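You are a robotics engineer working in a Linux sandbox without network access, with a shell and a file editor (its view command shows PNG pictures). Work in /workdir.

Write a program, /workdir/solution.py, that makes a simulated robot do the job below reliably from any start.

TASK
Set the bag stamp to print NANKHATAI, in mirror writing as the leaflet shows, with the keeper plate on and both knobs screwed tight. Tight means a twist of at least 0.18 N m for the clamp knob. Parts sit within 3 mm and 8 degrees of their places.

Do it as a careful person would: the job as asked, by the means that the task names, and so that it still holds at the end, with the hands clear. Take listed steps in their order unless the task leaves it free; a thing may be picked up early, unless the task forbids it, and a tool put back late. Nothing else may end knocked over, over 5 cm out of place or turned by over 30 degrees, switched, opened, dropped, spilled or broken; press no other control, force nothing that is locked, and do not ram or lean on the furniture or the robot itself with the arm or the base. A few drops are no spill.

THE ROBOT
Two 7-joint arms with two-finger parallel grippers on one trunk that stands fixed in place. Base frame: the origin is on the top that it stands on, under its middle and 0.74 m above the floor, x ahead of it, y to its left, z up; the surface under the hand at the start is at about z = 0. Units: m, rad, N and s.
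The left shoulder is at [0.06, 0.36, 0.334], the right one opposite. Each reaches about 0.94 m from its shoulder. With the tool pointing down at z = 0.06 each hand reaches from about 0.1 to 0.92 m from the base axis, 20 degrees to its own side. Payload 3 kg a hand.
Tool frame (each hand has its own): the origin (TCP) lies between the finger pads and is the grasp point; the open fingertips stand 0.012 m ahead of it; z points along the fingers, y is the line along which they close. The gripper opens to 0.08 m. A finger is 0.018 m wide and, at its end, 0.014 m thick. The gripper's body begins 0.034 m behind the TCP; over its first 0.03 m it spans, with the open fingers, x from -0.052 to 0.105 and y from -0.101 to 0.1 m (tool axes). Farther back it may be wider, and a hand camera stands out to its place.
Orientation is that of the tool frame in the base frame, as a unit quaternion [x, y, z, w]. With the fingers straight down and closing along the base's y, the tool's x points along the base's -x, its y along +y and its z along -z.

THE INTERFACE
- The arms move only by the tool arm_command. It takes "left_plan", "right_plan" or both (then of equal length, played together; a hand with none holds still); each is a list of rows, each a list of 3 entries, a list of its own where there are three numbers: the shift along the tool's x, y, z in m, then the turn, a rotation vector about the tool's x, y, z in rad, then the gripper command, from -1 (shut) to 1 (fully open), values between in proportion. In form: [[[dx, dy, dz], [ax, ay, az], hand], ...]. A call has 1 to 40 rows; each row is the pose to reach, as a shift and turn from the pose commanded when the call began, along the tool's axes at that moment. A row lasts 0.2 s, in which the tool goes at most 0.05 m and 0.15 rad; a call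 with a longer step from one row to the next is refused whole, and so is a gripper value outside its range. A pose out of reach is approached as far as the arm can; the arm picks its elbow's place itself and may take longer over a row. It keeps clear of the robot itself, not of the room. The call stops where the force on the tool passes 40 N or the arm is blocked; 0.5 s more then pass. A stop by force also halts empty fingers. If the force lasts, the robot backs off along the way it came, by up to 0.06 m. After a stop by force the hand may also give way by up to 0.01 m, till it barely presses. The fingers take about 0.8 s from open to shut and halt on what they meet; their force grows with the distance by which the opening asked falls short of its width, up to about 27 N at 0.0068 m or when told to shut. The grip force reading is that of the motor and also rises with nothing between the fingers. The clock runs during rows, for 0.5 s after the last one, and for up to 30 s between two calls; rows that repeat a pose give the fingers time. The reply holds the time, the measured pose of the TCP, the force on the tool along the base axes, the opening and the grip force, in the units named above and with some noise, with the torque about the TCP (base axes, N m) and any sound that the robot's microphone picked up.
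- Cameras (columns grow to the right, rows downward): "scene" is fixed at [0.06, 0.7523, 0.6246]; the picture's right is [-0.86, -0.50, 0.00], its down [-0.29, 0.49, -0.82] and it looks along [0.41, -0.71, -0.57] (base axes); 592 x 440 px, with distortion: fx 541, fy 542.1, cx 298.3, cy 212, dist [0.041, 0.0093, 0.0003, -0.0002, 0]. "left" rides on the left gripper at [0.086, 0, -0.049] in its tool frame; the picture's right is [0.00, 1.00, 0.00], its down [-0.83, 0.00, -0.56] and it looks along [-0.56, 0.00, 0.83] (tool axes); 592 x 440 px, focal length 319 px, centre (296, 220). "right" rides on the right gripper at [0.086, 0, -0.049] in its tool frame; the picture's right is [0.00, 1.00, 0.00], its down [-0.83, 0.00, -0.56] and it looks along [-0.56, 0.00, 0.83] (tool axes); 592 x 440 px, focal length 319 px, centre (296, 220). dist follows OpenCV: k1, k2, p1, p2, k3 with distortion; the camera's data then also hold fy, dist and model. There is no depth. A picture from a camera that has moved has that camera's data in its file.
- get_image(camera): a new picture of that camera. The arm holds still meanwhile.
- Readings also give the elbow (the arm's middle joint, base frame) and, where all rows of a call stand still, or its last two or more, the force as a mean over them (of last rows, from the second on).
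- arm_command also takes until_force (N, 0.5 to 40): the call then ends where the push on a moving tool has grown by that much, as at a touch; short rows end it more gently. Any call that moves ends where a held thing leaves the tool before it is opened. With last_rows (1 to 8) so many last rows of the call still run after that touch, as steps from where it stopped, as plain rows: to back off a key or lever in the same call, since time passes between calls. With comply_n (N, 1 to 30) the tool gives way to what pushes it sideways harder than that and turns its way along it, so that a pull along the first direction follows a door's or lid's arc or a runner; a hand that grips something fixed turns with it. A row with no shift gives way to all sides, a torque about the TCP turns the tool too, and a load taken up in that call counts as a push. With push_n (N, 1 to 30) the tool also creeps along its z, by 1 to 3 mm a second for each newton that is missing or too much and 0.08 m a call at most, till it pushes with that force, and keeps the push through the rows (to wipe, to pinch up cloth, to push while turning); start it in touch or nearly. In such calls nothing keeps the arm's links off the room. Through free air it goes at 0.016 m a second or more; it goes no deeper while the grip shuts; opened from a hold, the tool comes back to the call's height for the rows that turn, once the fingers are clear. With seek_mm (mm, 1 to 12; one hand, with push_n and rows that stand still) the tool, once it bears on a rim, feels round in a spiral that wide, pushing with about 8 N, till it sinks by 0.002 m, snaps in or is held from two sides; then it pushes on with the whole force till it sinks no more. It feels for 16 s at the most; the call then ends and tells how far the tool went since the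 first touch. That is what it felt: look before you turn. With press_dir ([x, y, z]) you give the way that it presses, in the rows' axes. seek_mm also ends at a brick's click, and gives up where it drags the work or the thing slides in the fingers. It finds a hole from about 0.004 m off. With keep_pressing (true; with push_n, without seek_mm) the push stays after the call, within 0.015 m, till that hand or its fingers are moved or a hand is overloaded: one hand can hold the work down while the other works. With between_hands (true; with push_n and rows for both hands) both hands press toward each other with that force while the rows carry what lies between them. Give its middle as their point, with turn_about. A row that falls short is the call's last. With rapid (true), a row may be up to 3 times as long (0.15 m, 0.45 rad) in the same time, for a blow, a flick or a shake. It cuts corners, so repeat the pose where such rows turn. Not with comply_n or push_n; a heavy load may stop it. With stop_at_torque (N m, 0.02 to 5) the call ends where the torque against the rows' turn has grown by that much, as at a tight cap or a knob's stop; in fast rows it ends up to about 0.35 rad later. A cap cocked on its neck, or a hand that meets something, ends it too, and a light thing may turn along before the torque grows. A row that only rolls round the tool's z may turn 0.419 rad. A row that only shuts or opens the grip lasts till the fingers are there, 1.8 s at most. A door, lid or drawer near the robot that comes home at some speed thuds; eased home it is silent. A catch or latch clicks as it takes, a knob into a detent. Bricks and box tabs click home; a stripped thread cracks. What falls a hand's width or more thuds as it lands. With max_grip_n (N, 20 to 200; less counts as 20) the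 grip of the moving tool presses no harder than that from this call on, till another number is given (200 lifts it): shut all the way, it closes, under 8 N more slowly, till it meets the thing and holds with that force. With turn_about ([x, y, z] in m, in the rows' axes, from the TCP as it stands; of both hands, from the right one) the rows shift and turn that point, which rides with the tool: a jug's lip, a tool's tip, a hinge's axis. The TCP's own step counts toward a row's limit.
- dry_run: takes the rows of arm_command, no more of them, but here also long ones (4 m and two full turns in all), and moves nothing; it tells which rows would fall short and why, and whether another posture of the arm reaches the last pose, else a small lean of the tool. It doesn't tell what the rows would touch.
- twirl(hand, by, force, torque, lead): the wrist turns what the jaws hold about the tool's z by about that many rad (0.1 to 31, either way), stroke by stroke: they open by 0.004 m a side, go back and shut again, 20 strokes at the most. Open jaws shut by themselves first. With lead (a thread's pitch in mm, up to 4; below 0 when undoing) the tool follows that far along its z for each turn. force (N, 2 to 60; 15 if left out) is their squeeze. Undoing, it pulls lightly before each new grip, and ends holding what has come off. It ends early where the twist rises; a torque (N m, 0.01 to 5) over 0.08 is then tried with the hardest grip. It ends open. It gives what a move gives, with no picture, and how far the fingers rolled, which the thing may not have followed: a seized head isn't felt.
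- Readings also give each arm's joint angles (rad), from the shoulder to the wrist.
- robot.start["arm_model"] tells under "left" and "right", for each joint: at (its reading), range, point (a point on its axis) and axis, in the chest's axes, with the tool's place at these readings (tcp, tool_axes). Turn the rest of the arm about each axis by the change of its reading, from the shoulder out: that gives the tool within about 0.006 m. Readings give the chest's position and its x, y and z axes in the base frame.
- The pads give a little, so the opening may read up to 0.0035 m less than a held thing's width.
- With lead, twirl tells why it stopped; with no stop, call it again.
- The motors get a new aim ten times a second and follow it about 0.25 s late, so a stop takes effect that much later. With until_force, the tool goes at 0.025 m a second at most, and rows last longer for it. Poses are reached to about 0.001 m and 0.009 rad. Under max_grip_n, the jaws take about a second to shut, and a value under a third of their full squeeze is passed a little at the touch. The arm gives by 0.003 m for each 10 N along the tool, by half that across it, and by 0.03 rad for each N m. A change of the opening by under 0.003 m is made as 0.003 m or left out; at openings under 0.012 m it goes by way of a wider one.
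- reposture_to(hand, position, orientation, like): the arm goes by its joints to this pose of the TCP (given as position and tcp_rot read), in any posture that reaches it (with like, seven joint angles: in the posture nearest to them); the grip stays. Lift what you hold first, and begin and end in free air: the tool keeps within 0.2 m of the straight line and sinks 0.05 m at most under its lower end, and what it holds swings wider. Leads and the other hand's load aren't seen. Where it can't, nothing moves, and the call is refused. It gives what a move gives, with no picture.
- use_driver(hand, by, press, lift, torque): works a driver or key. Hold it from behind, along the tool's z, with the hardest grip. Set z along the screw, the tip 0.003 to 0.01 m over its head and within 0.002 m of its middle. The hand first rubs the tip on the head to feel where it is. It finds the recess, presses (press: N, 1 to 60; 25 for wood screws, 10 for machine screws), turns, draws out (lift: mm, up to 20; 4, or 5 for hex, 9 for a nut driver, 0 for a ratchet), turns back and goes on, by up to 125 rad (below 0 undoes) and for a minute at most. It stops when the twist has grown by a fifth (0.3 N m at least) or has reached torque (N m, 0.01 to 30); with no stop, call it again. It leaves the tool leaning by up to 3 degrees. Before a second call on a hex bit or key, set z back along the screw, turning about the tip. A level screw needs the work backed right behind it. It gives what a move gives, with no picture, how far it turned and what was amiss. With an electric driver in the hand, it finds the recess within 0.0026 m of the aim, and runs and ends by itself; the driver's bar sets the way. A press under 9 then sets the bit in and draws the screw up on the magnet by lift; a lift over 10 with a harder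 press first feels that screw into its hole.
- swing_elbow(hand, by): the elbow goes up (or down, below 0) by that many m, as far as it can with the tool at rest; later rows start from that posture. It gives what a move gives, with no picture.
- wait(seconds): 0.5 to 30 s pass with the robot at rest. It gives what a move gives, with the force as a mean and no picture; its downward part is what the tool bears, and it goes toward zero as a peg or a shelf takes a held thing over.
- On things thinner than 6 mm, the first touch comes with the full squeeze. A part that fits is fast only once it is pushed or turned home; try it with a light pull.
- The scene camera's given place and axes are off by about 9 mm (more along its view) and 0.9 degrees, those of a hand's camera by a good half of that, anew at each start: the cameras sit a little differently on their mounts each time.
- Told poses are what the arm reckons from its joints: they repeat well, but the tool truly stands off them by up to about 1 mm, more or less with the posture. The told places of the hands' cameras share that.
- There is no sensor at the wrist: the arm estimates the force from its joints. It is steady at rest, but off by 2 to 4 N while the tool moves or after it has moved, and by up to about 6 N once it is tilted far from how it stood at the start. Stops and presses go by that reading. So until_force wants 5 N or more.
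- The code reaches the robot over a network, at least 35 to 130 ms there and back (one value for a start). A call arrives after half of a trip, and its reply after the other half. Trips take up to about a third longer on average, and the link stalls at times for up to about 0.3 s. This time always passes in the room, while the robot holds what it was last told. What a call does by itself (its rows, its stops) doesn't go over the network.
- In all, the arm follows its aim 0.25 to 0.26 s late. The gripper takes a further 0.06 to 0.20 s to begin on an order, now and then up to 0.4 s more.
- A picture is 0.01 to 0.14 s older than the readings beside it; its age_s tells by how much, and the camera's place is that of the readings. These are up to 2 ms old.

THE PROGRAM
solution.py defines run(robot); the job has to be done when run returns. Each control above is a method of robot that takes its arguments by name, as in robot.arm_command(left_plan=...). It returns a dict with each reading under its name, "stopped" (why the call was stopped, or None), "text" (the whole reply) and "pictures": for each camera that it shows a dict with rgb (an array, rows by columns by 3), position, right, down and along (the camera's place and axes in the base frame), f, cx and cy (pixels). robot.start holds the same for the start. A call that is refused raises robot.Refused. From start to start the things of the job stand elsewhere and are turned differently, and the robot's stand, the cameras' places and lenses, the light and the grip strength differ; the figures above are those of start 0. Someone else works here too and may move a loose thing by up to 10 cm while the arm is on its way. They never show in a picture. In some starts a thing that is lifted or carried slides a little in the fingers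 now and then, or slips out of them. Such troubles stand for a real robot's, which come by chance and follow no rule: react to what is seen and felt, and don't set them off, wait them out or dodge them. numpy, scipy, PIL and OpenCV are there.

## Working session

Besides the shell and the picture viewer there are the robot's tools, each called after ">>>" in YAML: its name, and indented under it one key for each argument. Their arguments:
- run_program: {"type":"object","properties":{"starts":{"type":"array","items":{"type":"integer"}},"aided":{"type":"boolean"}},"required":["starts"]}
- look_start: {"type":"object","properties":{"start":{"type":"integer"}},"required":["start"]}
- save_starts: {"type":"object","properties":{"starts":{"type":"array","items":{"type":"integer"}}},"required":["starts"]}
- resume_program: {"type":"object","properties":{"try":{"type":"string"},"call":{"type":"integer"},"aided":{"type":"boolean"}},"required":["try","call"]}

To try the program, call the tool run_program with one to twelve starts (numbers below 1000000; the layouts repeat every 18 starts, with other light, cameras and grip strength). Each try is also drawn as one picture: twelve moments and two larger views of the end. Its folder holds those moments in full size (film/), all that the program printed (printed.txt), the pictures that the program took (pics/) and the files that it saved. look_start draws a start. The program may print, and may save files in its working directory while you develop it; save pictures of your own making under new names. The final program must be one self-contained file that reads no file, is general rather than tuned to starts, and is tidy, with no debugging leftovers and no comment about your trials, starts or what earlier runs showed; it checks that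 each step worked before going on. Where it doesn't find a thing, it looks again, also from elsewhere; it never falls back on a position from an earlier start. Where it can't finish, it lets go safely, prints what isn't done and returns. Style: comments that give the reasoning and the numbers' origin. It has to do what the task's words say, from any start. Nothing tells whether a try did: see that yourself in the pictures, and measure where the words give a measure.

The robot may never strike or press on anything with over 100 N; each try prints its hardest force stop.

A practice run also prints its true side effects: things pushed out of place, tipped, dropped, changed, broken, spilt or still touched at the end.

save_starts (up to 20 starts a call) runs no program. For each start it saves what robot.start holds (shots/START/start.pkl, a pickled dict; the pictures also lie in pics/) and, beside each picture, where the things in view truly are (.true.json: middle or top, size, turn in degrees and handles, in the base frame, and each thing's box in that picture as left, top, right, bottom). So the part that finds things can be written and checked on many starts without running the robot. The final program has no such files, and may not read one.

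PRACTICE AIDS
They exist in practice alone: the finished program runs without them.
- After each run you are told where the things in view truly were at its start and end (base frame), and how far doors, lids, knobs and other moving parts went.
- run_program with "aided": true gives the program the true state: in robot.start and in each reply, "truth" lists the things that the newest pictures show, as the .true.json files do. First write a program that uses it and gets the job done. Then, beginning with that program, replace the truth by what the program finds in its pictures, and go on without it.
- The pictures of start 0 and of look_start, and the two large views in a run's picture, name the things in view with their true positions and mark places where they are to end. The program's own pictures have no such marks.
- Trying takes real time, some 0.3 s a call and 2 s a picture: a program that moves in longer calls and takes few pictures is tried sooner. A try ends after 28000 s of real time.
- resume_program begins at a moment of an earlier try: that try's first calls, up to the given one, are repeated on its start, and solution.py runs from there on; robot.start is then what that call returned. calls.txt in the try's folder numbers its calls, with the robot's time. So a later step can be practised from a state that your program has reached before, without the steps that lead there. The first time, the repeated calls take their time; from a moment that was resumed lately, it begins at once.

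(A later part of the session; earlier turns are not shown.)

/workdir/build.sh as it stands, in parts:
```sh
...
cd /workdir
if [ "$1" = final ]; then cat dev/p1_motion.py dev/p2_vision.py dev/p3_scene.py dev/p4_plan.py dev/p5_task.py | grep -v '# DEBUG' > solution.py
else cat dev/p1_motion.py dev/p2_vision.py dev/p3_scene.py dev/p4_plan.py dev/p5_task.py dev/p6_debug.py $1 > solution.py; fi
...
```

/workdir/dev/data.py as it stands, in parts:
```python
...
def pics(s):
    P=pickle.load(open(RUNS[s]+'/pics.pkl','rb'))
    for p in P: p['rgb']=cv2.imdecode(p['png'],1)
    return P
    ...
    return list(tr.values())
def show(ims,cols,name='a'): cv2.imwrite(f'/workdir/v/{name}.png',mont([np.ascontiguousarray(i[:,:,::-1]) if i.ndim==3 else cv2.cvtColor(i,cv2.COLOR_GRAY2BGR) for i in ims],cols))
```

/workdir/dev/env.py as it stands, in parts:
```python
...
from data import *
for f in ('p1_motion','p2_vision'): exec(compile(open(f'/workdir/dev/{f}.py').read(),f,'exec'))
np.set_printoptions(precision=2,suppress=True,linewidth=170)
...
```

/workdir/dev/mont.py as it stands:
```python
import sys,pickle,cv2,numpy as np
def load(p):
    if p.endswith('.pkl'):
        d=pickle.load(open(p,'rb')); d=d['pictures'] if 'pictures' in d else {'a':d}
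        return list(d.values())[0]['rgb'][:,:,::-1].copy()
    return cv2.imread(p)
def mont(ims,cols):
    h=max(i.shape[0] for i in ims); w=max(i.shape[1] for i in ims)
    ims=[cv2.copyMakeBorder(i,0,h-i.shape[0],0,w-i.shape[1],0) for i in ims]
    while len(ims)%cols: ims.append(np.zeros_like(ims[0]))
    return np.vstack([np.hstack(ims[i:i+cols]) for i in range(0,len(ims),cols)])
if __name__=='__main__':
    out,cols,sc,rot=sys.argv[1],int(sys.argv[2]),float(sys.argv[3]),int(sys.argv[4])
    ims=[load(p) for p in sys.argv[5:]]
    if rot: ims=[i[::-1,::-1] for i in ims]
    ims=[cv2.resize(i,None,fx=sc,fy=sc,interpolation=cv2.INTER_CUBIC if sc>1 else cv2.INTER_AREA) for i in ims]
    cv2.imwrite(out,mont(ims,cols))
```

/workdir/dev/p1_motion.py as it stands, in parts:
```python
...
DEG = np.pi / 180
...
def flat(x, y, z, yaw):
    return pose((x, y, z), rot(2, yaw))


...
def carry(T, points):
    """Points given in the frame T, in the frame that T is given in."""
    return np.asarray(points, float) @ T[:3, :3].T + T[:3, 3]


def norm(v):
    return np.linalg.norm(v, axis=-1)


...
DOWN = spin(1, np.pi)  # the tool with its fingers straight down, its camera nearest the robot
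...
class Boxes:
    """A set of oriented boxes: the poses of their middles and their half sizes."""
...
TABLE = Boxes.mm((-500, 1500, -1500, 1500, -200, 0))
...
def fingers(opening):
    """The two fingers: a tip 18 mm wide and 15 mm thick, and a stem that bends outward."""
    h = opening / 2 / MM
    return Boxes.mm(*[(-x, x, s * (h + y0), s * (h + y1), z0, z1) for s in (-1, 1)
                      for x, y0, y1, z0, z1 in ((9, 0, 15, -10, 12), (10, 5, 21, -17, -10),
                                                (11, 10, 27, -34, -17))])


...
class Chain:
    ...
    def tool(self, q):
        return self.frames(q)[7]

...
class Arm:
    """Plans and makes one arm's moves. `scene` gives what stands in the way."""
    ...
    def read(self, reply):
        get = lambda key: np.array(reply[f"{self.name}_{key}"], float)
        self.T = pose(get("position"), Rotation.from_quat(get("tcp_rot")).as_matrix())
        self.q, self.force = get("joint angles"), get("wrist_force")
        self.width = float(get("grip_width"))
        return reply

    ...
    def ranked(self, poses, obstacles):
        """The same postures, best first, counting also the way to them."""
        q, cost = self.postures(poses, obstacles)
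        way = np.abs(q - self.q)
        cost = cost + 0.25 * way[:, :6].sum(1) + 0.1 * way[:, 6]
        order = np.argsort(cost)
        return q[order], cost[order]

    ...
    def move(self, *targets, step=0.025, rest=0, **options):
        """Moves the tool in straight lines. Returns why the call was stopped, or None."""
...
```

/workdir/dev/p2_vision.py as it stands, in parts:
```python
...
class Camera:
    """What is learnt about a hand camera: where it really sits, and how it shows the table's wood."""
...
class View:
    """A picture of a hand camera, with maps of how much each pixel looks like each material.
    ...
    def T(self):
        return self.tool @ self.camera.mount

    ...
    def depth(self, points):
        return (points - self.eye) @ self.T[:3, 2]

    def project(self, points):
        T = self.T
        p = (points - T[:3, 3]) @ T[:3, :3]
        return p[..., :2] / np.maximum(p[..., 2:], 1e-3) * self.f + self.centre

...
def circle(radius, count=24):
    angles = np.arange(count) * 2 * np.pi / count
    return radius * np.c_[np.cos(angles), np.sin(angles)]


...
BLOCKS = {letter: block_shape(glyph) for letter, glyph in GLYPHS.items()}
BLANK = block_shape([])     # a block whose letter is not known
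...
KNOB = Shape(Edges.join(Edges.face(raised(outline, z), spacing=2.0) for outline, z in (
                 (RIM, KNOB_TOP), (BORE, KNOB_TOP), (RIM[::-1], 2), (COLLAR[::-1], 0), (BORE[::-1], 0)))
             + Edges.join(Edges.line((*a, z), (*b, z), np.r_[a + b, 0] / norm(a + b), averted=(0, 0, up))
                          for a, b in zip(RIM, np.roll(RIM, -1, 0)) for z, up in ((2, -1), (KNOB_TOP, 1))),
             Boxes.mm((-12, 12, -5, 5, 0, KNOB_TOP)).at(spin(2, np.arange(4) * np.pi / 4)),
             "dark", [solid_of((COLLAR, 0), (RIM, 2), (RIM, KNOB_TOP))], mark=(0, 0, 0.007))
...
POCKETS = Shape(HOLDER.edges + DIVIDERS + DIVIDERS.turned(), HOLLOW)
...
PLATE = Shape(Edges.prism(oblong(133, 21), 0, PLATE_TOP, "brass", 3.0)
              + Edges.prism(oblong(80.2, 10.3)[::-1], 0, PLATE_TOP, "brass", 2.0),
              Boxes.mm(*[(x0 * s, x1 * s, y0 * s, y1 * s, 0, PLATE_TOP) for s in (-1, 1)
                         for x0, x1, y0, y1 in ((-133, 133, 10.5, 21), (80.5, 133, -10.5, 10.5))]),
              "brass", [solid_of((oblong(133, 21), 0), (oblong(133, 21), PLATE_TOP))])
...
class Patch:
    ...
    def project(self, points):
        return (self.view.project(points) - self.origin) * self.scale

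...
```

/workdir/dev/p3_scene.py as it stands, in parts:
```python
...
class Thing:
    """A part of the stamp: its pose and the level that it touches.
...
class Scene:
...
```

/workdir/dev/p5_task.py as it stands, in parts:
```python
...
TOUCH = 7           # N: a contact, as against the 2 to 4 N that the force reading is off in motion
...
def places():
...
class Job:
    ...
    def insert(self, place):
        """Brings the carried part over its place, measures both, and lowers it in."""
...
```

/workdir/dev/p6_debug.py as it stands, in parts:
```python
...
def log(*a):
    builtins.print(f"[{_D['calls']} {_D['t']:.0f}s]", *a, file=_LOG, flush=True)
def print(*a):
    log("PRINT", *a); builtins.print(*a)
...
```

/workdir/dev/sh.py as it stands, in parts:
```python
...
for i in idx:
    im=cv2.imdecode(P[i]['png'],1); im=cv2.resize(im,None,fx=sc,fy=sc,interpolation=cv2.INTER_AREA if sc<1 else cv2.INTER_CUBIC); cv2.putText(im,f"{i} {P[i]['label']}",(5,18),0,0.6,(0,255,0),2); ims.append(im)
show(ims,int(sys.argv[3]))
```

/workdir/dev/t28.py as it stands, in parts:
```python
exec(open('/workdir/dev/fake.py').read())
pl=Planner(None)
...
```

```bash
cd /workdir; grep -v "^\[[0-9]* [0-9]*s\] pic" runs/009_start0/log.txt | cut -c1-260 | head -150
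```

```text
[43 61s] calibrated right 6 0.9299258037922506 [ 3.41  3.17 -4.67]
[64 97s] calibrated left 6 1.0 [ 3.78 -2.18  8.81]
[64 97s]   new  block@[266. 187.  21.] t0? < e t0 e[-0.1 -0.1 -0.5]> [(739, 0.86, 0.79, 47), (739, 0.86, 0.69, 0, 0.008), (734, 0.86, 0.68, 0, 0.008)]
[64 97s]   new  block@[322. 352.  13.] t0? < a t98 e[-0.4 -2.7  4.5]> [(533, 0.7, 0.73, 62), (533, 0.7, 0.62, 0, 0.0), (532, 0.66, 0.61, 98, 0.0)]
[64 97s]   new  block@[260. 116.  21.] t0? < h t0 e[-1.2  0.2 -0.5]> [(817, 0.97, 0.77, 65), (817, 0.97, 0.72, 0, 0.008), (807, 0.97, 0.72, 0, 0.008)]
[64 97s]   new  block@[267. 270.  21.] t0? < n t0 e[-0.3  0.4 -0.5]> [(854, 1.08, 0.75, 73), (854, 1.08, 0.62, 0, 0.008), (836, 1.07, 0.66, 3, 0.008)]
[64 97s]   new  block@[202. 205.   7.] t90? < n t90 e[-0.5 -1.1  0. ]> [(654, 0.62, 0.69, 77), (654, 0.62, 0.53, 90, 0.0), (648, 0.62, 0.52, 90, 0.0)]
[64 97s]   new  block@[406. 237.  21.] t0? < l t0 e[-0.2  1.  -0.5]> [(926, 0.83, 0.69, 73), (926, 0.83, 0.72, 0, 0.008), (902, 0.83, 0.7, 0, 0.008)]
[64 97s]   new  block@[264. 310.  21.] t0? < t t0 e[-0.2  0.2 -0.5]> [(850, 0.9, 0.9, 86), (850, 0.9, 0.78, 0, 0.008), (834, 0.9, 0.77, 0, 0.008)]
[64 97s]   new  block@[219.  95.  13.] t0? < k t0 e[-0.7 -0.5 -0.5]> [(741, 0.71, 0.75, 68), (741, 0.71, 0.69, 0, 0.0), (489, 0.55, 0.61, 19, 0.0)]
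[64 97s]   new  block@[228. 290.  21.] t0? < i t0 e[-0.6 -0.9 -0.5]> [(725, 0.69, 0.83, 85), (725, 0.69, 0.7, 0, 0.008), (717, 0.69, 0.69, 0, 0.008)]
[64 97s]   new  block@[392.  66.  12.] t98? < a t98 e[-1.8  0.8  0.1]> [(772, 0.82, 0.79, 89), (772, 0.82, 0.62, 98, 0.0), (759, 0.83, 0.61, 98, 0.0)]
[64 97s]   new  block@[480. 328.  13.] t0? < a t98 e[-5.9  1.6  4.5]> [(857, 0.84, 0.66, 59), (857, 0.84, 0.67, 0, 0.0), (768, 0.87, 0.56, 98, 0.0)]
[64 97s]   new  knob@[ 301. -249.   14.] t0? <kn t0 e[-0.5 -0.6  0. ]> [(592, 0.65, 0.95, 69), (592, 0.65, 0.66, 0, 0.008), (501, 0.64, 0.64, 10, 0.008)]
[64 97s]   new  knob@[ 276. -372.   14.] t0? <kn t0 e[0.6 0.3 0. ]> [(783, 0.72, 0.9, 66), (783, 0.72, 0.82, 0, 0.008), (715, 0.73, 0.81, 2, 0.008)]
[64 97s]   count 11 2 0 cpu 8.1
[72 123s]   new  knob@[ 301. -248.   14.] t0 <kn t0 e[-0.6  0.3  0. ]> [(880, 0.78, 0.9, 63), (880, 0.78, 0.92, 0, 0.008), (804, 0.78, 0.91, 1, 0.008)]
[72 123s]   new  knob@[ 275. -371.   14.] t0 <kn t0 e[0.5 1.2 0. ]> [(960, 0.69, 0.98, 69), (960, 0.69, 0.95, 0, 0.008), (960, 0.69, 0.95, 0, 0.008)]
[72 123s]   count 11 2 0 cpu 0.7
[79 138s]   checks [('block', 0.91, 80, 0.48, (0.6))]
[79 138s]   new  block@[393.  66.  12.] t98 < a t98 e[-0.6  0.6  0.1]> [(1065, 0.79, 0.88, 94), (1065, 0.79, 0.92, 98, 0.0), (1065, 0.79, 0.92, 98, 0.0)]
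[79 138s]   count 11 2 0 cpu 0.7
[85 149s]   checks [('block', 0.86, 57, 0.48, (1.6))]
[85 149s]   new  block K@[220.  95.  13.] t0 < k t0 e[-0.3  0.1 -0.5]> [(811, 1.01, 0.77, 60), (811, 1.01, 0.77, 0, 0.0), (792, 1.0, 0.75, 0, 0.0)]
[85 149s]   new  block H@[260. 117.  21.] t0 < h t0 e[-0.5  0.7 -0.5]> [(1104, 1.26, 0.88, 62), (1104, 1.26, 0.87, 0, 0.008), (1104, 1.26, 0.87, 0, 0.008)]
[85 149s]   new  block E@[265. 188.  21.] t0 < e t0 e[-1.2  0.6 -0.5]> [(1300, 1.14, 0.87, 79), (1300, 1.14, 0.86, 0, 0.008), (1292, 1.14, 0.86, 0, 0.008)]
[85 149s]   new  block@[201. 205.   7.] t90 < n t90 e[-1.2 -0.3  0. ]> [(929, 0.57, 0.86, 91), (929, 0.57, 0.81, 90, 0.0), (928, 0.56, 0.81, 90, 0.0)]
[85 149s]   new  block N@[266. 271.  21.] t0 < n t0 e[-0.7  0.7 -0.5]> [(1597, 1.18, 0.91, 84), (1597, 1.18, 0.87, 0, 0.008), (1597, 1.18, 0.87, 0, 0.008)]
[85 149s]   count 11 2 0 cpu 2.4
[92 165s]   checks [('block E', 0.92, 108, 1.29, (1.1)), ('block', 0.92, 93, 0.66, (1.3)), ('block N', 0.97, 88, 1.34, (1.1))]
[92 165s]   new  block I@[228. 291.  21.] t0 < i t0 e[-0.7 -0.3 -0.5]> [(469, 0.45, 0.67, 63), (469, 0.45, 0.73, 0, 0.008), (397, 0.45, 0.65, 0, 0.008)]
[92 165s]   new  block T@[263. 311.  21.] t0 < t t0 e[-0.6  0.6 -0.5]> [(940, 0.8, 0.91, 80), (940, 0.8, 0.88, 0, 0.008), (939, 0.8, 0.88, 0, 0.008)]
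[92 165s]   new  block@[322. 353.  12.] t98 < a t98 e[-1.   0.8  0.1]> [(828, 0.63, 0.82, 69), (828, 0.63, 0.81, 98, 0.0), (812, 0.63, 0.8, 98, 0.0)]
[92 165s]   count 11 2 0 cpu 1.4
[98 178s]   checks [('block E', 0.9, 107, 1.07, (1.0)), ('block', 0.7, 69, 0.41, (1.2)), ('block N', 0.86, 70, 1.27, (0.9)), ('block T', 0.84, 89, 0.36, (1.4)), ('block', 0.81, 51, 0.63, (1.0))]
[98 178s]   new  block L@[406. 236.  21.] t0 < l t0 e[-0.4  0.  -0.5]> [(773, 1.06, 0.82, 53), (773, 1.06, 0.87, 0, 0.008), (773, 1.06, 0.87, 0, 0.008)]
[98 178s]   new  block@[482. 326.  12.] t98? < a t98 e[-1.7  1.2  0.1]> [(747, 0.28, 0.86, 72), (747, 0.28, 0.86, 98, 0.0), (53, 0.26, 0.58, 97, 0.0)]
[98 178s]   count 11 2 0 cpu 1.3
[104 188s]   new  block@[482. 326.  12.] t98 < a t98 e[-1.   0.5  0.1]> [(856, 0.71, 0.85, 90), (856, 0.71, 0.86, 98, 0.0), (147, 0.42, 0.36, 90, 0.0)]
[104 188s]   count 11 2 0 cpu 0.4
[104 188s] take block N [0.27 0.27 0.02] left c2.5 w19/29 tilt 0 roll 0 at [ 2. -0. 26.] low 22.0
[109 196s]   checks [('block N', 0.98, 93, 1.35, (1.0)), ('block', 0.92, 95, 0.86, (1.6)), ('block I', 0.96, 88, 0.18, (0.4)), ('block T', 0.86, 64, 1.15, (1.6))]
[109 196s]   count 11 2 0 cpu 0.0
[112 202s] lower None above 0.1 [ 2.5  0.7 -0.4]
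[114 205s] REFUSED reposture_to it found no way there; nothing moved
[114 205s] REFUSED reposture_to it found no way there; nothing moved
[114 205s] REFUSED reposture_to it found no way there; nothing moved
[114 205s] PRINT the left arm can't take a posture: it found no way there; nothing moved
[117 208s] held block N 1.0 43 [ 1.14  0.07 -0.22] [-0.05  1.27 -0.04]
[117 208s] put down block N [0.29 0.25 0.03] tilt -1.2695316382350719
[121 213s] held block N 0.86 37 [ 0.17 -0.04 -0.08] [ 0.09  0.11 -0.07]
[123 218s] lower stopped in row 11 (left hand): the force on the tool changed by as much as was asked; the commanded pose now lies on the row's line, as far along as the tool got above 2.1 [ 1.5 -0.1 -0.4]
[127 222s]   checks [('block N', 0.98, 93, 1.32, (0.8)), ('block', 0.81, 87, 0.91, (0.8)), ('block I', 0.93, 91, 0.03, (0.5)), ('block T', 0.91, 42, 0.62, (0.3)), ('block L', 0.97, 93, 0.88, (1.2))]
[127 222s]   doubt block I@[229. 291.  21.] t0? < i t0 e[-0.4 -0.1 -0.5]> [(469, 0.45, 0.67, 63), (469, 0.45, 0.73, 0, 0.008), (397, 0.45, 0.65, 0, 0.008)]
[127 222s]   count 11 2 0 cpu 0.3
[136 243s]   checks [('block E', 0.99, 90, 1.09, (1.2)), ('block', 0.87, 78, 0.82, (0.6)), ('block T', 0.94, 102, 1.12, (0.5)), ('block', 0.89, 75, 0.19, (0.7)), ('block L', 0.81, 80, 0.8, (0.9)), ('block N', 0.88, 106, 1.19, (0.4))]
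[136 243s]   new  block I@[228. 291.  21.] t0 < i t0 e[-0.9  0.  -0.5]> [(992, 0.6, 0.94, 83), (992, 0.6, 0.94, 0, 0.008), (992, 0.6, 0.94, 0, 0.008)]
[136 243s]   count 11 2 0 cpu 0.6
[136 243s] take block N [0.29 0.24 0.02] left c2.1 w19/29 tilt 0 roll -0 at [ 0.  0. 26.] low 22.0
[142 252s]   checks [('block N', 0.98, 93, 1.35, (0.6)), ('block E', 0.93, 56, 0.97, (0.4)), ('block', 0.8, 86, 0.86, (0.9)), ('block T', 0.98, 46, 1.15, (0.4)), ('block L', 0.94, 101, 1.03, (1.2)), ('block I', 0.97, 95, 0.25, (0.5))]
[142 252s]   count 11 2 0 cpu 0.1
[145 258s] lower None above 0.2 [ 1.  -0.4 -1. ]
[148 262s] REFUSED reposture_to it found no way there; nothing moved
[148 262s] REFUSED reposture_to it found no way there; nothing moved
[148 262s] REFUSED reposture_to it found no way there; nothing moved
[148 262s] PRINT the left arm can't take a posture: it found no way there; nothing moved
[151 264s] held block N 0.8 37 [ 0.95  0.01 -0.57] [ 0.01  0.7  -0.09]
[151 264s] put down block N [0.29 0.24 0.03] tilt -0.7035131445204226
[155 269s] held block N 1.0 48 [ 0.26 -0.03 -0.25] [ 0.   -0.46 -0.09]
[157 274s] lower stopped in row 11 (left hand): the force on the tool changed by as much as was asked; the commanded pose now lies on the row's line, as far along as the tool got above 2.2 [1.5 0.  0.3]
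[161 278s]   checks [('block N', 0.98, 93, 1.32, (1.2)), ('block', 0.81, 87, 0.86, (0.1)), ('block T', 0.92, 59, 0.85, (0.1)), ('block L', 0.96, 90, 0.87, (0.4)), ('block I', 0.96, 94, 0.06, (0.1))]
[161 278s]   doubt block I@[228. 291.  21.] t0? < i t0 e[-1.  -0.5 -0.5]> [(992, 0.6, 0.94, 83), (992, 0.6, 0.94, 0, 0.008), (992, 0.6, 0.94, 0, 0.008)]
[161 278s]   count 11 2 0 cpu 0.3
[171 299s]   checks [('block K', 0.75, 65, 1.01, (1.3)), ('block H', 0.91, 95, 1.16, (1.3)), ('block E', 0.82, 97, 1.14, (0.2)), ('block', 0.51, 47, 0.78, (1.6)), ('block T', 0.89, 63, 0.97, (0.5)), ('block', 0.75, 51, 0.63, (0.3)), ('block N', 0.75, 68, 1.28,
[171 299s]   new  block I@[228. 291.  21.] t0 < i t0 e[-0.9 -0.3 -0.5]> [(830, 0.71, 0.85, 76), (830, 0.71, 0.85, 0, 0.008), (830, 0.71, 0.85, 0, 0.008)]
[171 299s]   count 11 2 0 cpu 0.6
[171 299s] take block N [0.29 0.24 0.02] right c1.3 w19/29 tilt 0 roll 0 at [ 0.  0. 26.] low 22.0
[177 308s]   checks [('block N', 0.97, 92, 1.26, (0.5)), ('block E', 0.95, 121, 1.26, (0.4)), ('block', 0.88, 89, 0.59, (1.9)), ('block T', 0.85, 57, 0.66, (0.9))]
[177 308s]   count 11 2 0 cpu 0.0
[180 313s] lower None above -0.1 [-1.6  1.3 -0.1]
[187 322s] held block N 0.87 52 [-0.84  0.09  1.63] [-0.05 -0.06 -0.02]
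[187 322s] holder 0.87 146 [-0.16 -0.58 -0.3 ] -0.2923111482367778
[190 328s] lower None above -0.0 [-0.9  1.1 -0.3]
[194 332s]   checks [('block N', 0.85, 81, 1.11, (0.9)), ('knob', 0.89, 51, 0.35, (2.5))]
[194 332s]   count 11 2 0 cpu 0.0
[194 332s] PRINT letter 1 (N) is on
[194 332s] take block [0.48 0.33 0.01] left c5.3 w14/24 tilt -32 roll -0 at [ 0.  8. 24.] low 1.9
[202 344s]   checks [('block', 0.97, 58, 0.17, (0.3))]
[202 344s]   count 10 2 1 cpu 0.0
[205 349s] lower None above 0.0 [ 1.6 -0.9 -0.5]
[209 353s] held block 0.89 16 [-0.26  0.01 -0.28] [-0.    0.62  0.01]
[209 353s] put down block [0.5  0.34 0.03] tilt 58.381824251537175
[215 362s] held block 0.9 18 [ 1.06  0.01 -0.51] [-0.   -0.41 -0.  ]
[217 367s] lower None above 2.0 [ 0.1 -1.1  3.4]
[221 372s]   checks [('block', 0.82, 33, 0.1, (1.8)), ('block T', 0.93, 75, 0.76, (1.0)), ('block', 0.78, 84, -0.13, (0.7)), ('block L', 0.96, 101, 1.08, (1.7))]
[221 372s]   doubt block@[322. 353.  12.] t98? < a t98 e[-1.2  0.6  0.1]> [(828, 0.63, 0.82, 69), (828, 0.63, 0.81, 98, 0.0), (812, 0.63, 0.8, 98, 0.0)]
[221 372s]   count 10 2 1 cpu 0.4
[228 382s]   checks [('block T', 0.83, 85, 0.98, (1.0)), ('block L', 0.83, 90, 1.14, (0.6)), ('block I', 0.83, 81, 0.39, (1.0))]
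[228 382s]   new  block@[322. 352.  12.] t98 < a t98 e[-0.7 -0.1  0.1]> [(947, 0.89, 0.91, 95), (947, 0.89, 0.87, 98, 0.0), (947, 0.89, 0.87, 98, 0.0)]
[228 382s]   count 10 2 1 cpu 0.4
[228 382s] take block A [0.5  0.34 0.01] left c1.9 w19/29 tilt 0 roll 0 at [-4.  0. 26.] low 14.0
[233 390s]   checks [('block A', 0.97, 83, 1.26, (0.9))]
[233 390s]   count 10 2 1 cpu 0.0
[236 395s] lower None above 0.6 [ 1.2 -1.5  1. ]
[244 405s] held block A 1.0 73 [ 0.01 -0.05  3.27] [ 0.14 -1.   -0.04]
[244 405s] holder 0.84 127 [-0.14  0.06  0.2 ] 0.24555411707210834
[247 411s] lower stopped in row 10 (left hand): the force on the tool changed by as much as was asked; the commanded pose now lies on the row's line, as far along as the tool got above 1.8 [ 1.7 -1.7  1.2]
[251 414s]   checks [('block A', 0.93, 50, 0.45, (0.6))]
[251 414s]   count 10 2 1 cpu 0.0
[251 414s] PRINT letter 2 (A) is on
[251 414s] take block [0.39 0.07 0.01] left c5.3 w14/24 tilt -32 roll -0 at [ 0.  8. 24.] low 1.9
[257 420s]   checks [('block', 0.97, 58, 0.22, (0.6))]
[257 420s]   count 9 2 2 cpu 0.0
[260 426s] lower None above -0.2 [ 0.6 -0.6  0.7]
[264 429s] held block 0.9 18 [ 0.05  0.09 -0.19] [-0.09  0.83  0.06]
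[264 429s] put down block [0.39 0.05 0.03] tilt 58.16679984850629
[265 431s] REFUSED reposture_to it found no way there; nothing moved
[265 431s] REFUSED reposture_to it found no way there; nothing moved
[265 431s] REFUSED reposture_to it found no way there; nothing moved
[265 431s] PRINT the left arm can't take a posture: it found no way there; nothing moved
[268 434s] held block 0.9 18 [ 0.15  0.02 -0.04] [ 0.01  0.14 -0.01]
[268 434s] put down block [0.39 0.05 0.03] tilt 58.02383992095806
[268 434s] REFUSED reposture_to it found no way there; nothing moved
[268 434s] REFUSED reposture_to it found no way there; nothing moved
[273 443s] held block 0.89 16 [-0.19 -0.03  0.08] [ 0.02 -0.06 -0.01]
[275 449s] lower stopped in row 11 (left hand): the force on the tool changed by as much as was asked; the commanded pose now lies on the row's line, as far along as the tool got above 2.0 [-0.7 -0.8 -0.2]
[279 453s]   checks [('block', 0.8, 32, 0.09, (0.9)), ('block L', 0.98, 90, 1.08, (3.0)), ('block', 0.8, 32, 0.09, (0.9))]
[279 453s]   new  block A@[393.  49.  13.] t0? < a t0 e[ 0.3  0.6 -0.5]> [(651, 1.3, 0.72, 29), (651, 1.3, 0.65, 0, 0.0), (146, 0.65, 0.61, 22, 0.0)]
[279 453s]   count 9 2 2 cpu 0.2
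[285 460s]   checks [('block H', 0.62, 38, 0.93, (0.3)), ('block L', 0.89, 101, 1.04, (1.8))]
[285 460s]   new  block A@[393.  49.  13.] t0 < a t0 e[-0.   0.6 -0.5]> [(533, 0.58, 0.76, 67), (533, 0.58, 0.76, 0, 0.0), (-117, 0.28, 0.51, 16, 0.0)]
[285 460s]   count 9 2 2 cpu 0.6
[285 460s] take block [0.32 0.35 0.01] left c5.9 w14/24 tilt -32 roll 0 at [ 0.  8. 24.] low 1.9
[292 470s]   checks [('block', 0.93, 56, 0.14, (1.4))]
[292 470s]   count 9 2 2 cpu 0.0
[295 475s] lower None above 0.0 [ 3.  -0.7 -1. ]
[299 479s] held block 0.95 18 [ 0.07 -0.06 -0.11] [ 0.1   1.03 -0.06]
[299 479s] put down block [0.33 0.38 0.03] tilt 57.97435566972983
[305 491s] held block 0.94 17 [-0.16  0.01  0.08] [ 0.06 -0.04 -0.03]
[307 497s] lower stopped in row 10 (left hand): the force on the tool changed by as much as was asked; the commanded pose now lies on the row's line, as far along as the tool got above 2.5 [ 1.2 -2.1  1. ]
[311 500s]   checks [('block', 0.75, 30, 0.2, (1.5)), ('block T', 0.92, 99, 1.15, (1.2)), ('block I', 0.87, 84, 0.35, (1.2))]
[311 500s]   count 9 2 2 cpu 0.0
[311 500s] take block [0.2  0.21 0.01] left c10.3 w24/34 tilt -3 roll 0 at [-10.   0.   8.] low 4.5
[318 511s]   checks [('block', 0.95, 61, 0.75, (1.0)), ('block E', 0.98, 84, 1.24, (0.3)), ('block I', 0.94, 77, 0.19, (2.0))]
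[318 511s]   count 9 2 2 cpu 0.0
[321 516s] lower None above -0.1 [-0.1 -1.9 -1.3]
[325 520s] held block 0.8 45 [-0.39 -0.01 -0.87] [ 0.17  0.31 -0.09]
[325 520s] put down block [0.32 0.25 0.02] tilt -3.306079857217381
[329 529s] held block 0.86 48 [-0.02  0.01  0.4 ] [-0.07 -0.85 -0.01]
[331 534s] lower stopped in row 10 (left hand): the force on the tool changed by as much as was asked; the commanded pose now lies on the row's line, as far along as the tool got above 1.9 [ 2.9 -0.5  0.4]
```

```bash
cd /workdir && cat > lg.sh <<'EOF'
#!/bin/sh
# lg.sh rundir [pattern to drop]
grep -v "^\[[0-9]* [0-9]*s\] \(pic\|  checks\|  count\)" /workdir/runs/$1/log.txt | sed 's/stopped in row [0-9]* ([a-z]* hand): the force on the tool changed by as much as was asked; the commanded pose now lies on the row.s line, as far along as the tool got/TOUCH/; s/\[([0-9-]*, [0-9.-]*, [0-9.]*, [0-9]*), (.*$//' | uniq | cut -c1-200
EOF
chmod +x lg.sh; ./lg.sh 009_start0 | awk -F'[[ ]' '$2>331' | head -70; echo; ./lg.sh 009_start5 | grep -v "  new " | head -70
```

```text
[335 538s] take block [0.32 0.25 0.02] left c4.5 w19/29 tilt -30 roll -0 at [-10.   0.  26.] low 10.1
[345 552s] lower None above 0.1 [ 1.1 -2.5 -0.3]
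[349 556s] held block 0.94 16 [ 0.08  0.03 -0.34] [ 0.    0.24 -0.01]
[349 556s] put down block [0.42 0.3  0.03] tilt 59.760565882792164
[355 567s] held block 1.0 15 [-7.39  0.01  4.56] [-0.01 -0.21 -0.  ]
[357 572s] lower None above 1.8 [ 2.2 -1.5  4.1]
[361 576s]   doubt block A@[322. 379.  13.] t0? < a t0 e[ 0.   0.3 -0.5]> 
[368 586s]   new  block A@[322. 379.  13.] t0 < a t0 e[-0.2  0.2 -0.5]> 
[368 586s] take block N [0.41 0.29 0.02] left c2.2 w19/29 tilt -0 roll -0 at [-4.  0. 26.] low 22.0
[373 593s]   doubt block A@[322. 379.  13.] t0? < a t0 e[-0.2  0.2 -0.5]> 
[376 598s] lower None above -0.0 [ 1.1 -0.2 -0.8]
[383 609s] held block N 0.7 28 [ 1.01 -0.04 -0.42] [-0.01  1.17  0.  ]
[383 609s] holder 0.87 185 [ 0.47  0.18 -0.02] 0.01594540089758691
[386 615s] lower TOUCH above 1.8 [ 0.2  0.5 -2. ]
[390 618s] PRINT letter 3 (N) is on
[397 629s]   new  block A@[322. 379.  13.] t0 < a t0 e[-0.4  0.2 -0.5]> 
[397 629s] take block K [0.22 0.1  0.01] left c5.2 w19/29 tilt 0 roll -0 at [ 0.  0. 26.] low 14.0
[405 640s] lower None above -0.2 [0.3 0.7 1.2]
[408 645s] REFUSED reposture_to it found no way there; nothing moved
[413 651s] held block K 0.72 29 [ 0.47 -0.11 -0.6 ] [ 0.11  0.74 -0.09]
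[413 651s] holder 0.88 184 [ 0.01  0.24 -0.02] -0.0049996826000215985
[416 657s] lower None above 1.7 [1.1 0.1 3.8]
[420 661s] PRINT letter 4 (K) is on
[420 661s] take block H [0.26 0.12 0.02] left c2.2 w19/29 tilt 3 roll 0 at [-4.  0. 26.] low 21.5
[429 676s] lower None above -0.3 [ 2.  -2.  -0.3]
[431 679s] REFUSED reposture_to it found no way there; nothing moved
[432 680s] REFUSED reposture_to it found no way there; nothing moved
[432 680s] PRINT the left arm can't take a posture: it found no way there; nothing moved
[435 682s] held block H 1.0 39 [ 0.56  0.06 -0.65] [0.02 0.57 0.02]
[435 682s] put down block H [ 0.29 -0.01  0.03] tilt 2.4274194943483876
[435 682s] REFUSED reposture_to it found no way there; nothing moved
[435 682s] PRINT the left arm can't take a posture: it found no way there; nothing moved
[438 686s] held block H 1.0 39 [ 0.12  0.03 -0.09] [-0.03 -0.06  0.03]
[438 686s] put down block H [ 0.29 -0.01  0.03] tilt 2.482830632572686
[438 686s] REFUSED reposture_to it found no way there; nothing moved
[438 686s] PRINT the left arm can't take a posture: it found no way there; nothing moved
[441 691s] held block H 1.0 39 [ 0.1   0.01 -0.11] [-0.02 -0.22  0.02]
[441 691s] put down block H [0.5  0.22 0.03] tilt 2.7041269741850145
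[441 691s] REFUSED reposture_to it found no way there; nothing moved
[441 691s] PRINT the left arm can't take a posture: it found no way there; nothing moved
[444 695s] held block H 1.0 39 [ 0.04  0.01 -0.03] [-0.   -0.03 -0.  ]
[444 695s] put down block H [0.5  0.21 0.03] tilt 2.737786313030603
[444 695s] REFUSED reposture_to it found no way there; nothing moved
[444 695s] PRINT the left arm can't take a posture: it found no way there; nothing moved
[447 699s] held block H 1.0 39 [ 0.04  0.01 -0.04] [-0.04 -0.08  0.01]
[447 699s] put down block H [0.26 0.12 0.03] tilt 2.817289668109576
[451 704s] held block H 0.97 38 [ 0.11  0.   -0.03] [ 0.08  0.15 -0.03]
[453 709s] lower TOUCH above 2.3 [-0.2 -0.6  1.2]
[457 713s] take block H [0.26 0.13 0.02] left c2.0 w19/29 tilt 3 roll -0 at [-4.  0. 26.] low 21.5
[465 722s] lower None above 0.1 [ 0.6 -0.9 -1.1]
[467 724s] REFUSED reposture_to it found no way there; nothing moved
[468 726s] REFUSED reposture_to it found no way there; nothing moved
[468 726s] PRINT the left arm can't take a posture: it found no way there; nothing moved
[471 728s] held block H 1.0 39 [ 0.63  0.04 -0.42] [ 0.09  0.8  -0.08]
[471 728s] put down block H [0.32 0.   0.03] tilt 2.2045821816871296
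[471 728s] REFUSED reposture_to it found no way there; nothing moved
[471 728s] PRINT the left arm can't take a posture: it found no way there; nothing moved
[474 733s] held block H 0.97 38 [ 0.08  0.01 -0.04] [ 0.03  0.05 -0.05]
[474 733s] put down block H [0.26 0.12 0.03] tilt 2.1538200749269216
[478 737s] held block H 0.93 42 [0.03 0.   2.19] [-0.02  0.29  0.07]
[480 742s] lower TOUCH above 1.8 [ 1.8 -0.5 -0.3]
[484 746s] take block H [0.26 0.12 0.02] left c2.0 w19/29 tilt 3 roll -0 at [-4.  0. 26.] low 21.5
[492 755s] lower None above 0.3 [ 2.4 -0.8 -0.8]
[494 757s] REFUSED reposture_to it found no way there; nothing moved
[495 759s] REFUSED reposture_to it found no way there; nothing moved
[495 759s] PRINT the left arm can't take a posture: it found no way there; nothing moved
[498 761s] held block H 0.85 33 [ 0.66  0.02 -0.11] [ 0.1   0.58 -0.13]
[498 761s] put down block H [0.26 0.12 0.03] tilt 2.416097170523259
[502 766s] held block H 0.79 31 [ 0.3  -0.02 -0.11] [ 0.03  0.14 -0.04]
[504 772s] lower TOUCH above 1.7 [ 1.5  0.6 -0.2]

[44 71s] calibrated right 6 0.9286898839137645 [0.35 0.71 0.74]
[67 101s] calibrated left 6 0.9381270903010034 [-6.23  7.99 -1.74]
[114 214s]   gone ['block@[ 420. -374.   13.] t0? ']
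[115 221s] take block N [0.38 0.41 0.02] left c1.9 w19/29 tilt -0 roll -0 at [ 0.  0. 26.] low 22.0
[123 233s] lower None above -0.1 [ 0.6 -0.5  0.7]
[125 236s] REFUSED reposture_to it found no way there; nothing moved
[129 241s] held block N 0.89 47 [ 0.12 -0.29 -1.44] [ 0.39  0.76 -0.26]
[129 241s] holder 0.87 152 [-0.14 -2.21  0.12] 0.023192099808655175
[132 247s] lower TOUCH above 1.6 [ 1.3 -0.9  0.1]
[136 251s] PRINT letter 1 (N) is on
[168 311s] take block A [0.38 0.25 0.02] left c2.3 w19/29 tilt 0 roll -0 at [-4.  0. 26.] low 22.0
[177 328s] lower None above -0.5 [ 0.6 -1.4  0.3]
[183 334s] held block A 0.88 37 [ 0.56 -0.12 -1.71] [ 0.18  1.08 -0.09]
[183 334s] holder 0.86 177 [-0.54  0.6   0.06] 0.05146000117903819
[186 339s] lower TOUCH above 10.0 [ 2.  -1.  -0.6]
[186 339s] PRINT letter 2 (A) did not go in
[191 343s] held block A 0.95 40 [-0.11 -0.09  0.01] [ 0.18 -0.09 -0.12]
[191 343s] holder 0.86 173 [ 0.23 -0.09  0.  ] 0.011705470446069777
[194 348s] lower TOUCH above 8.3 [ 0.2 -0.6 -1.7]
[194 348s] PRINT letter 2 (A) did not go in
[199 352s] held block A 0.9 38 [-0.04 -0.05  0.01] [ 0.11 -0.3  -0.11]
[199 352s] holder 0.85 171 [-0.18  0.19  0.02] -0.005217758037136381
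[202 358s] lower TOUCH above 1.8 [-0.5 -0.4  1.3]
[206 362s] PRINT letter 2 (A) is on
[213 373s]   doubt block H@[330. 408.  21.] t0? < h t0 e[-2.1  1.4 -0.5]> 
[219 387s]   doubt block A@[321. 214.  21.] t0? < a t0 e[-0.   0.4 -0.5]> 
[235 418s] take block N [0.3  0.32 0.02] left c2.3 w19/29 tilt -0 roll 0 at [-4.  0. 26.] low 22.0
[236 421s] REFUSED reposture_to it found no way there; nothing moved
[244 435s] lower None above -0.0 [0.4 0.7 0.8]
[246 438s] REFUSED reposture_to it found no way there; nothing moved
[247 440s] REFUSED reposture_to it found no way there; nothing moved
[247 440s] PRINT the left arm can't take a posture: it found no way there; nothing moved
[250 442s] held block N 0.98 49 [ 0.41 -0.11 -1.11] [ 0.29  0.99 -0.18]
[250 442s] put down block N [0.3  0.29 0.03] tilt -0.9927989898337656
[254 447s] held block N 0.92 46 [-0.04 -0.05  0.05] [ 0.17  0.17 -0.15]
[256 453s] lower TOUCH above 2.3 [ 0.1 -1.3 -0.9]
[268 471s]   doubt block H@[330. 409.  21.] t0? < h t0 e[-2.4  1.7 -0.5]> 
[298 532s]   doubt block H@[332. 407.  21.] t0? < h t0 e[-0.1 -0.2 -0.5]> 
[331 596s]   doubt block T@[237. 386.  21.] t0? < t t0 e[ 0.   1.1 -0.5]> 
[331 596s]   gone ['block@[253.  26.  21.] t87L? ']
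[387 714s]   doubt block L@[348. 329.  21.] t0? < l t0 e[-3.3  1.7 -0.5]> 
[395 731s]   gone ['block@[248.  22.  21.] t57L? ']
[411 763s] take block N [0.3  0.29 0.02] left c2.3 w19/29 tilt 0 roll 0 at [ 4. -0. 26.] low 22.0
[419 775s] lower None above 0.4 [ 1.  -1.3 -1.3]
[421 777s] REFUSED reposture_to it found no way there; nothing moved
[421 777s] PRINT the left arm can't take a posture: it found no way there; nothing moved
[424 780s] held block N 0.92 46 [ 0.06 -0.23 -0.91] [ 0.38  0.69 -0.23]
[424 780s] put down block N [0.3  0.29 0.03] tilt -0.6863344845476005
[428 788s] held block N 0.88 44 [-0.16 -0.11  0.14] [ 0.19 -0.33 -0.14]
[430 793s] lower TOUCH above 2.5 [0.8 0.5 2.4]
[459 842s]   doubt block A@[187. 226.  21.] t0? < a t0 e[ 0.7  0.3 -0.5]> 
[459 842s]   gone ['block@[254.  28.  20.] t88L? ']
[467 860s]   doubt block H@[331. 410.  21.] t0? < h t0 e[-0.7  2.5 -0.5]> 
[539 1008s]   doubt block L@[348. 329.  21.] t0? < l t0 e[-3.3  1.5 -0.5]> 
[562 1058s]   doubt block T@[233. 387.  21.] t0? < t t0 e[-3.9  1.7 -0.5]> 
[570 1075s]   doubt block L@[348. 328.  21.] t0? < l t0 e[-3.   1.4 -0.5]> 
[594 1127s]   gone ['block@[255.  17.  12.] t87L? ']
[602 1144s]   doubt block L@[348. 328.  21.] t0? < l t0 e[-3.1  1.5 -0.5]> 
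[618 1178s]   doubt block L@[348. 329.  21.] t0? < l t0 e[-3.3  1.6 -0.5]> 
[658 1262s]   gone ['block@[245.  23.  19.] t91L? ']
[666 1280s]   doubt block L@[348. 329.  21.] t0? < l t0 e[-3.2  1.6 -0.5]> 
[682 1312s]   doubt block L@[348. 329.  21.] t0? < l t0 e[-2.9  1.6 -0.5]> 
[698 1346s]   doubt block L@[348. 328.  21.] t0? < l t0 e[-2.9  1.4 -0.5]> 
[714 1379s]   doubt block L@[348. 329.  21.] t0? < l t0 e[-2.9  1.6 -0.5]> 
```

```bash
cd /workdir && cat > dev/an.py <<'EOF'
# analysis helpers: load a run's picture stream, rebuild scenes, draw overlays
import sys,time,pickle,glob; sys.path.insert(0,'/workdir/dev')
from mont import mont
for f in ('p1_motion','p2_vision','p3_scene','p4_plan','p5_task'): exec(compile(open(f'/workdir/dev/{f}.py').read(),f,'exec'))
np.set_printoptions(precision=2,suppress=True,linewidth=190)
def log(*a): print(*a)
SH={**BLOCKS,'blank':BLANK,'knob':KNOB,'plate':PLATE}; PL={p.name:p for p in places()}
def load(run):
    out=[]
    with open(f'/workdir/runs/{run}/pics.pkl','rb') as f:
        while 1:
            try: out.append(pickle.load(f))
            except EOFError: return out
def unpack(t): return t and Thing(SH[t[0]],*t[1:])
def scene(p):
    st=p['state']; sc=Scene()
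    for k,v in st['large'].items(): setattr(sc,k,v)
    for k,v in st['boxes'].items(): setattr(sc,k,Boxes(*v))
    sc.plate=unpack(st['plate']); sc.loose=[unpack(t) for t in st['loose']]; sc.fitted={PL[k]:unpack(t) for k,t in st['fitted'].items()}
    return sc
def cams(P):
    out={}
    for k,(m,w) in P[-1]['state']['cams'].items(): out[k]=Camera(); out[k].mount,out[k].wood=m,w
    return out
def view(p,C):
    p=dict(p); p['rgb']=cv2.imdecode(p['png'],1); v=View(p,C[p['arm']],fingers(p['width'])); v.p=p; return v
def draw(v,items,sc=1,crop=None,size=220):
    im=v.p['rgb'].copy(); o=np.zeros(2)
    if crop is not None:
        o=np.clip(np.rint(v.project(np.array(crop))-size/2),0,np.maximum(v.size-size,0)).astype(int); im=im[o[1]:o[1]+size,o[0]:o[0]+size]
    im=cv2.resize(im,None,fx=sc,fy=sc,interpolation=cv2.INTER_CUBIC if sc>=1 else cv2.INTER_AREA)
    for shape,T,*col in items:
        e=shape.edges; pts=carry(T,e.points); own=((v.eye-pts)/norm(v.eye-pts)[:,None])@T[:3,:3]
        ok=(np.sum(own*e.normal,1)>.12)&(np.sum(own*e.averted,1)<.08)&(v.depth(pts)>.02)
        for q in v.project(pts[ok]): cv2.circle(im,tuple(np.rint((q-o+.5)*sc-.5).astype(int).tolist()),int(sc>1.5),col[0] if col else (0,255,255),-1)
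    return im
def overlay(p,C,sc=1,after=None,**k):
    v=view(p,C); s=scene(after or p); st=p['state']
    items=[(t.shape,t.T,(0,255,255) if t.sure else (255,0,255)) for t in s.loose+[s.plate] if t]
    if s.holder is not None: items+=[(POCKETS,s.holder,(0,255,0))]+[(t.shape,s.holder@t.T,(0,128,255)) for t in s.fitted.values()]
    if st['carried']: items.append((SH[st['carried'][0]],v.tool@(after or p)['state']['held'],(255,255,0)))
    return draw(v,items,sc,**k)
def show(ims,cols,name='a'): cv2.imwrite(f'/workdir/v/{name}.png',mont([np.ascontiguousarray(i[:,:,::-1]) if i.ndim==3 else cv2.cvtColor(i,cv2.COLOR_GRAY2BGR) for i in ims],cols))
if __name__=='__main__' and sys.argv[0].endswith('an.py'):
    P=load(sys.argv[1]); C=cams(P); idx=eval('list('+sys.argv[2]+')'); sc=float(sys.argv[4]) if len(sys.argv)>4 else 1; ims=[]
    for i in idx:
        im=draw(view(P[i],C),[],sc) if 'raw' in sys.argv else overlay(P[i],C,sc,P[min(i+1,len(P)-1)] if 'after' in sys.argv else None)
        cv2.putText(im,f"{i} {P[i]['label']}",(5,18),0,0.6,(0,255,0),2); ims.append(im)
    show(ims,int(sys.argv[3]))
EOF
grep -n "insert\|release" runs/009_start5/log.txt | head -12; grep -n -B8 "gone \['block@\[253" runs/009_start5/log.txt | cut -c1-330 | head -40;  grep -n "new  block@\[25[0-9]" runs/009_start5/log.txt | cut -c1-250 | head
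```

```text
93:[129 241s] pic 32 insert left
97:[136 251s] pic 33 release left
134:[183 334s] pic 43 insert left
139:[191 343s] pic 44 insert left
144:[199 352s] pic 45 insert left
148:[206 362s] pic 46 release left
195:[260 457s] pic 58 release left
362:[434 797s] pic 100 release left
262-[328 589s] pic 75 look left
263-[331 596s] pic 76 look left
264-[331 596s]   checks [('block I', 0.84, 71, 0.39, (1.0)), ('block L', 0.38, 42, 0.84, (2.3)), ('block', 0.67, 56, 0.48, (0.0)), ('block N', 0.38, 35, 0.46, (0.7)), ('block', 0.28, 18, -0.46, (1.0)), ('block T', 0.37, 40, 0.68, (3.2)), ('block A', 0.38, 41, 0.63, (1.1))]
265-[331 596s]   new  block A@[322. 214.  21.] t0 < a t0 e[ 0.7  0.  -0.5]> [(928, 1.14, 0.88, 82), (928, 1.14, 0.83, 0, 0.008), (928, 1.13, 0.83, 0, 0.008)]
266-[331 596s]   new  block N@[303. 289.  21.] t0 < n t0 e[-1.6 -0.4 -0.5]> [(1102, 1.15, 0.81, 71), (1102, 1.15, 0.8, 0, 0.008), (1102, 1.15, 0.8, 0, 0.008)]
267-[331 596s]   new  block L@[348. 328.  21.] t0 < l t0 e[-3.4  1.5 -0.5]> [(1098, 1.03, 0.89, 81), (1098, 1.03, 0.71, 0, 0.008), (1044, 1.03, 0.67, 0, 0.008)]
268-[331 596s]   new  block A@[187. 222.  21.] t0? < a t0 e[ 1.1 -3.8 -0.5]> [(1270, 0.89, 0.89, 82), (1270, 0.89, 0.89, 0, 0.008), (1270, 0.89, 0.89, 0, 0.008)]
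269-[331 596s]   doubt block T@[237. 386.  21.] t0? < t t0 e[ 0.   1.1 -0.5]> [(862, 0.95, 0.87, 77), (862, 0.95, 0.82, 0, 0.008), (854, 0.95, 0.81, 0, 0.008)]
270:[331 596s]   gone ['block@[253.  26.  21.] t87L? ']
246:[306 549s]   new  block@[253.  26.  21.] t87L? < a t0 e[-17.7  22.6  -3.3]> [(241, 0.68, 0.61, 30), (241, 0.68, 0.63, 87, 0.008), (231, 0.51, 0.55, 98, 0.0)]
376:[453 832s]   new  block@[254.  28.  20.] t88L? < a t0 e[-17.6  23.8  -3.4]> [(449, 0.7, 0.6, 30), (449, 0.7, 0.58, 88, 0.008), (253, 0.71, 0.61, 87, 0.0)]
512:[586 1110s]   new  block@[255.  17.  12.] t87L? < a t0 e[-16.4  13.  -11.4]> [(236, 0.71, 0.65, 33), (236, 0.71, 0.67, 87, 0.0), (200, 0.71, 0.72, 86, 0.018)]
```

```bash
cd /workdir && sed -n 108,118p runs/009_start0/calls.txt; cat > dev/e7.py <<'EOF'
import pickle
def run(robot):
    log=open('log.txt','w')
    def P(*a): print(*a,file=log,flush=True)
    P(list(robot.start))
    L=Arm(robot,'left',None); R=Arm(robot,'right',None); L.other=R; R.other=L; L.opening=0
    P(L.T,L.q); q0=L.q; T0=L.T
    def attempt(q,label,like=True):
        T=L.chain.tool(q); path=L.chain.tool(np.linspace(L.q,q,20))
        info=f"{label} dq {(q-L.q).round(2)} z {path[:,2,3].min():.3f} {path[:,2,3].max():.3f} tilt {np.arccos(-path[:,2,2].max())/DEG:.0f}"
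        try:
            t=L.read(robot.wait(seconds=.5))['time']
            o=L.read(robot.reposture_to(hand='left',position=T[:3,3].tolist(),orientation=Rotation.from_matrix(T[:3,:3]).as_quat().tolist(),**({'like':q.tolist()} if like else {})))
            P('ok ',info,'err',np.abs(L.q-q).max().round(2),'t %.1f'%(o['time']-t)); return True
        except robot.Refused as e: P('NO ',info,e); return False
    for x,y,z,yaw in ((.37,-.14,.09,-28),(.37,-.14,.09,152),(.37,-.14,.15,-28),(.37,0.,.09,-28),(.37,0.1,.09,-28),(.37,.27,.09,-28),(.3,.2,.09,56),(.3,.2,.09,0)):
        q,c=L.ranked([flat(x,y,z,yaw*DEG)@DOWN],TABLE)
        if not len(q): continue
        for like in (True,False):
            if attempt(q[0],str((x,y,z,yaw,like)),like):
                if not attempt(q0,'back'): L.aim=L.T; L.move(T0)
                break
EOF
cat dev/p1_motion.py dev/e7.py > solution.py
```

```text
108 196.2 s wait
109 196.3 s get_image
110 198.0 s arm_command
111 199.8 s arm_command
112 202.5 s arm_command
113 203.5 s arm_command
114 205.2 s arm_command
115 207.0 s wait
116 208.1 s wait
117 208.2 s get_image
118 211.8 s reposture_to
```

>>> resume_program:
  try: "009_start0"
  call: 114

```text
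start 0: the program ran to its end; ended at 245 s after 32 calls; force stops 0; side effects: st block2 is still touched; picture: runs/010_start0/film.png
truly, at the start (base frame, m): stamp holder middle [0.305, -0.105, 0.017], turned 152.0 degrees; letter n block middle [0.2, 0.206, 0.007], turned 52.0 degrees; letter a block middle [0.486, 0.326, 0.011], turned -71.0 degrees; letter n block middle [0.267, 0.27, 0.024], turned -124.0 degrees; letter k block middle [0.22, 0.095, 0.016], turned -93.0 degrees; letter h block middle [0.261, 0.116, 0.024], turned -32.0 degrees; letter a block middle [0.322, 0.355, 0.011], turned -164.0 degrees; letter t block middle [0.264, 0.31, 0.024], turned 10.0 degrees; letter a block middle [0.394, 0.063, 0.011], turned -174.0 degrees; letter i block middle [0.229, 0.291, 0.024], turned 174.0 degrees; keeper plate middle [0.363, -0.321, 0.022], turned -11.0 degrees; clamp knob middle [0.302, -0.248, 0.014], turned -153.0 degrees; clamp knob middle [0.275, -0.372, 0.014], turned -4.0 degrees; stamp leaflet middle [0.629, -0.112, 0.133], turned -89.0 degrees; letter l block middle [0.406, 0.236, 0.024], turned -91.0 degrees; keeper board middle [0.359, -0.34, 0.01], turned -101.0 degrees
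truly, at the end (base frame, m): stamp holder middle [0.305, -0.105, 0.017], turned 152.0 degrees; letter n block middle [0.2, 0.206, 0.007], turned 52.0 degrees; letter a block middle [0.486, 0.326, 0.011], turned -71.0 degrees; letter n block middle [0.268, 0.271, 0.075], turned -124.0 degrees; letter h block middle [0.261, 0.116, 0.024], turned -32.0 degrees; letter a block middle [0.322, 0.355, 0.011], turned -164.0 degrees; letter t block middle [0.264, 0.31, 0.024], turned 10.0 degrees; letter i block middle [0.229, 0.291, 0.024], turned 174.0 degrees; keeper plate middle [0.363, -0.321, 0.022], turned -11.0 degrees; clamp knob middle [0.302, -0.248, 0.014], turned -153.0 degrees; clamp knob middle [0.275, -0.372, 0.014], turned -4.0 degrees; letter board middle [0.336, 0.212, 0.004], turned -91.0 degrees; letter l block middle [0.406, 0.236, 0.024], turned -91.0 degrees; red towel middle [0.47, -0.584, 0.021], its own corners [[0.528, -0.678, 0.004], [0.454, -0.611, 0.001], [0.38, -0.579, 0.005], [0.515, -0.52, 0.007]], 20% lying open
```

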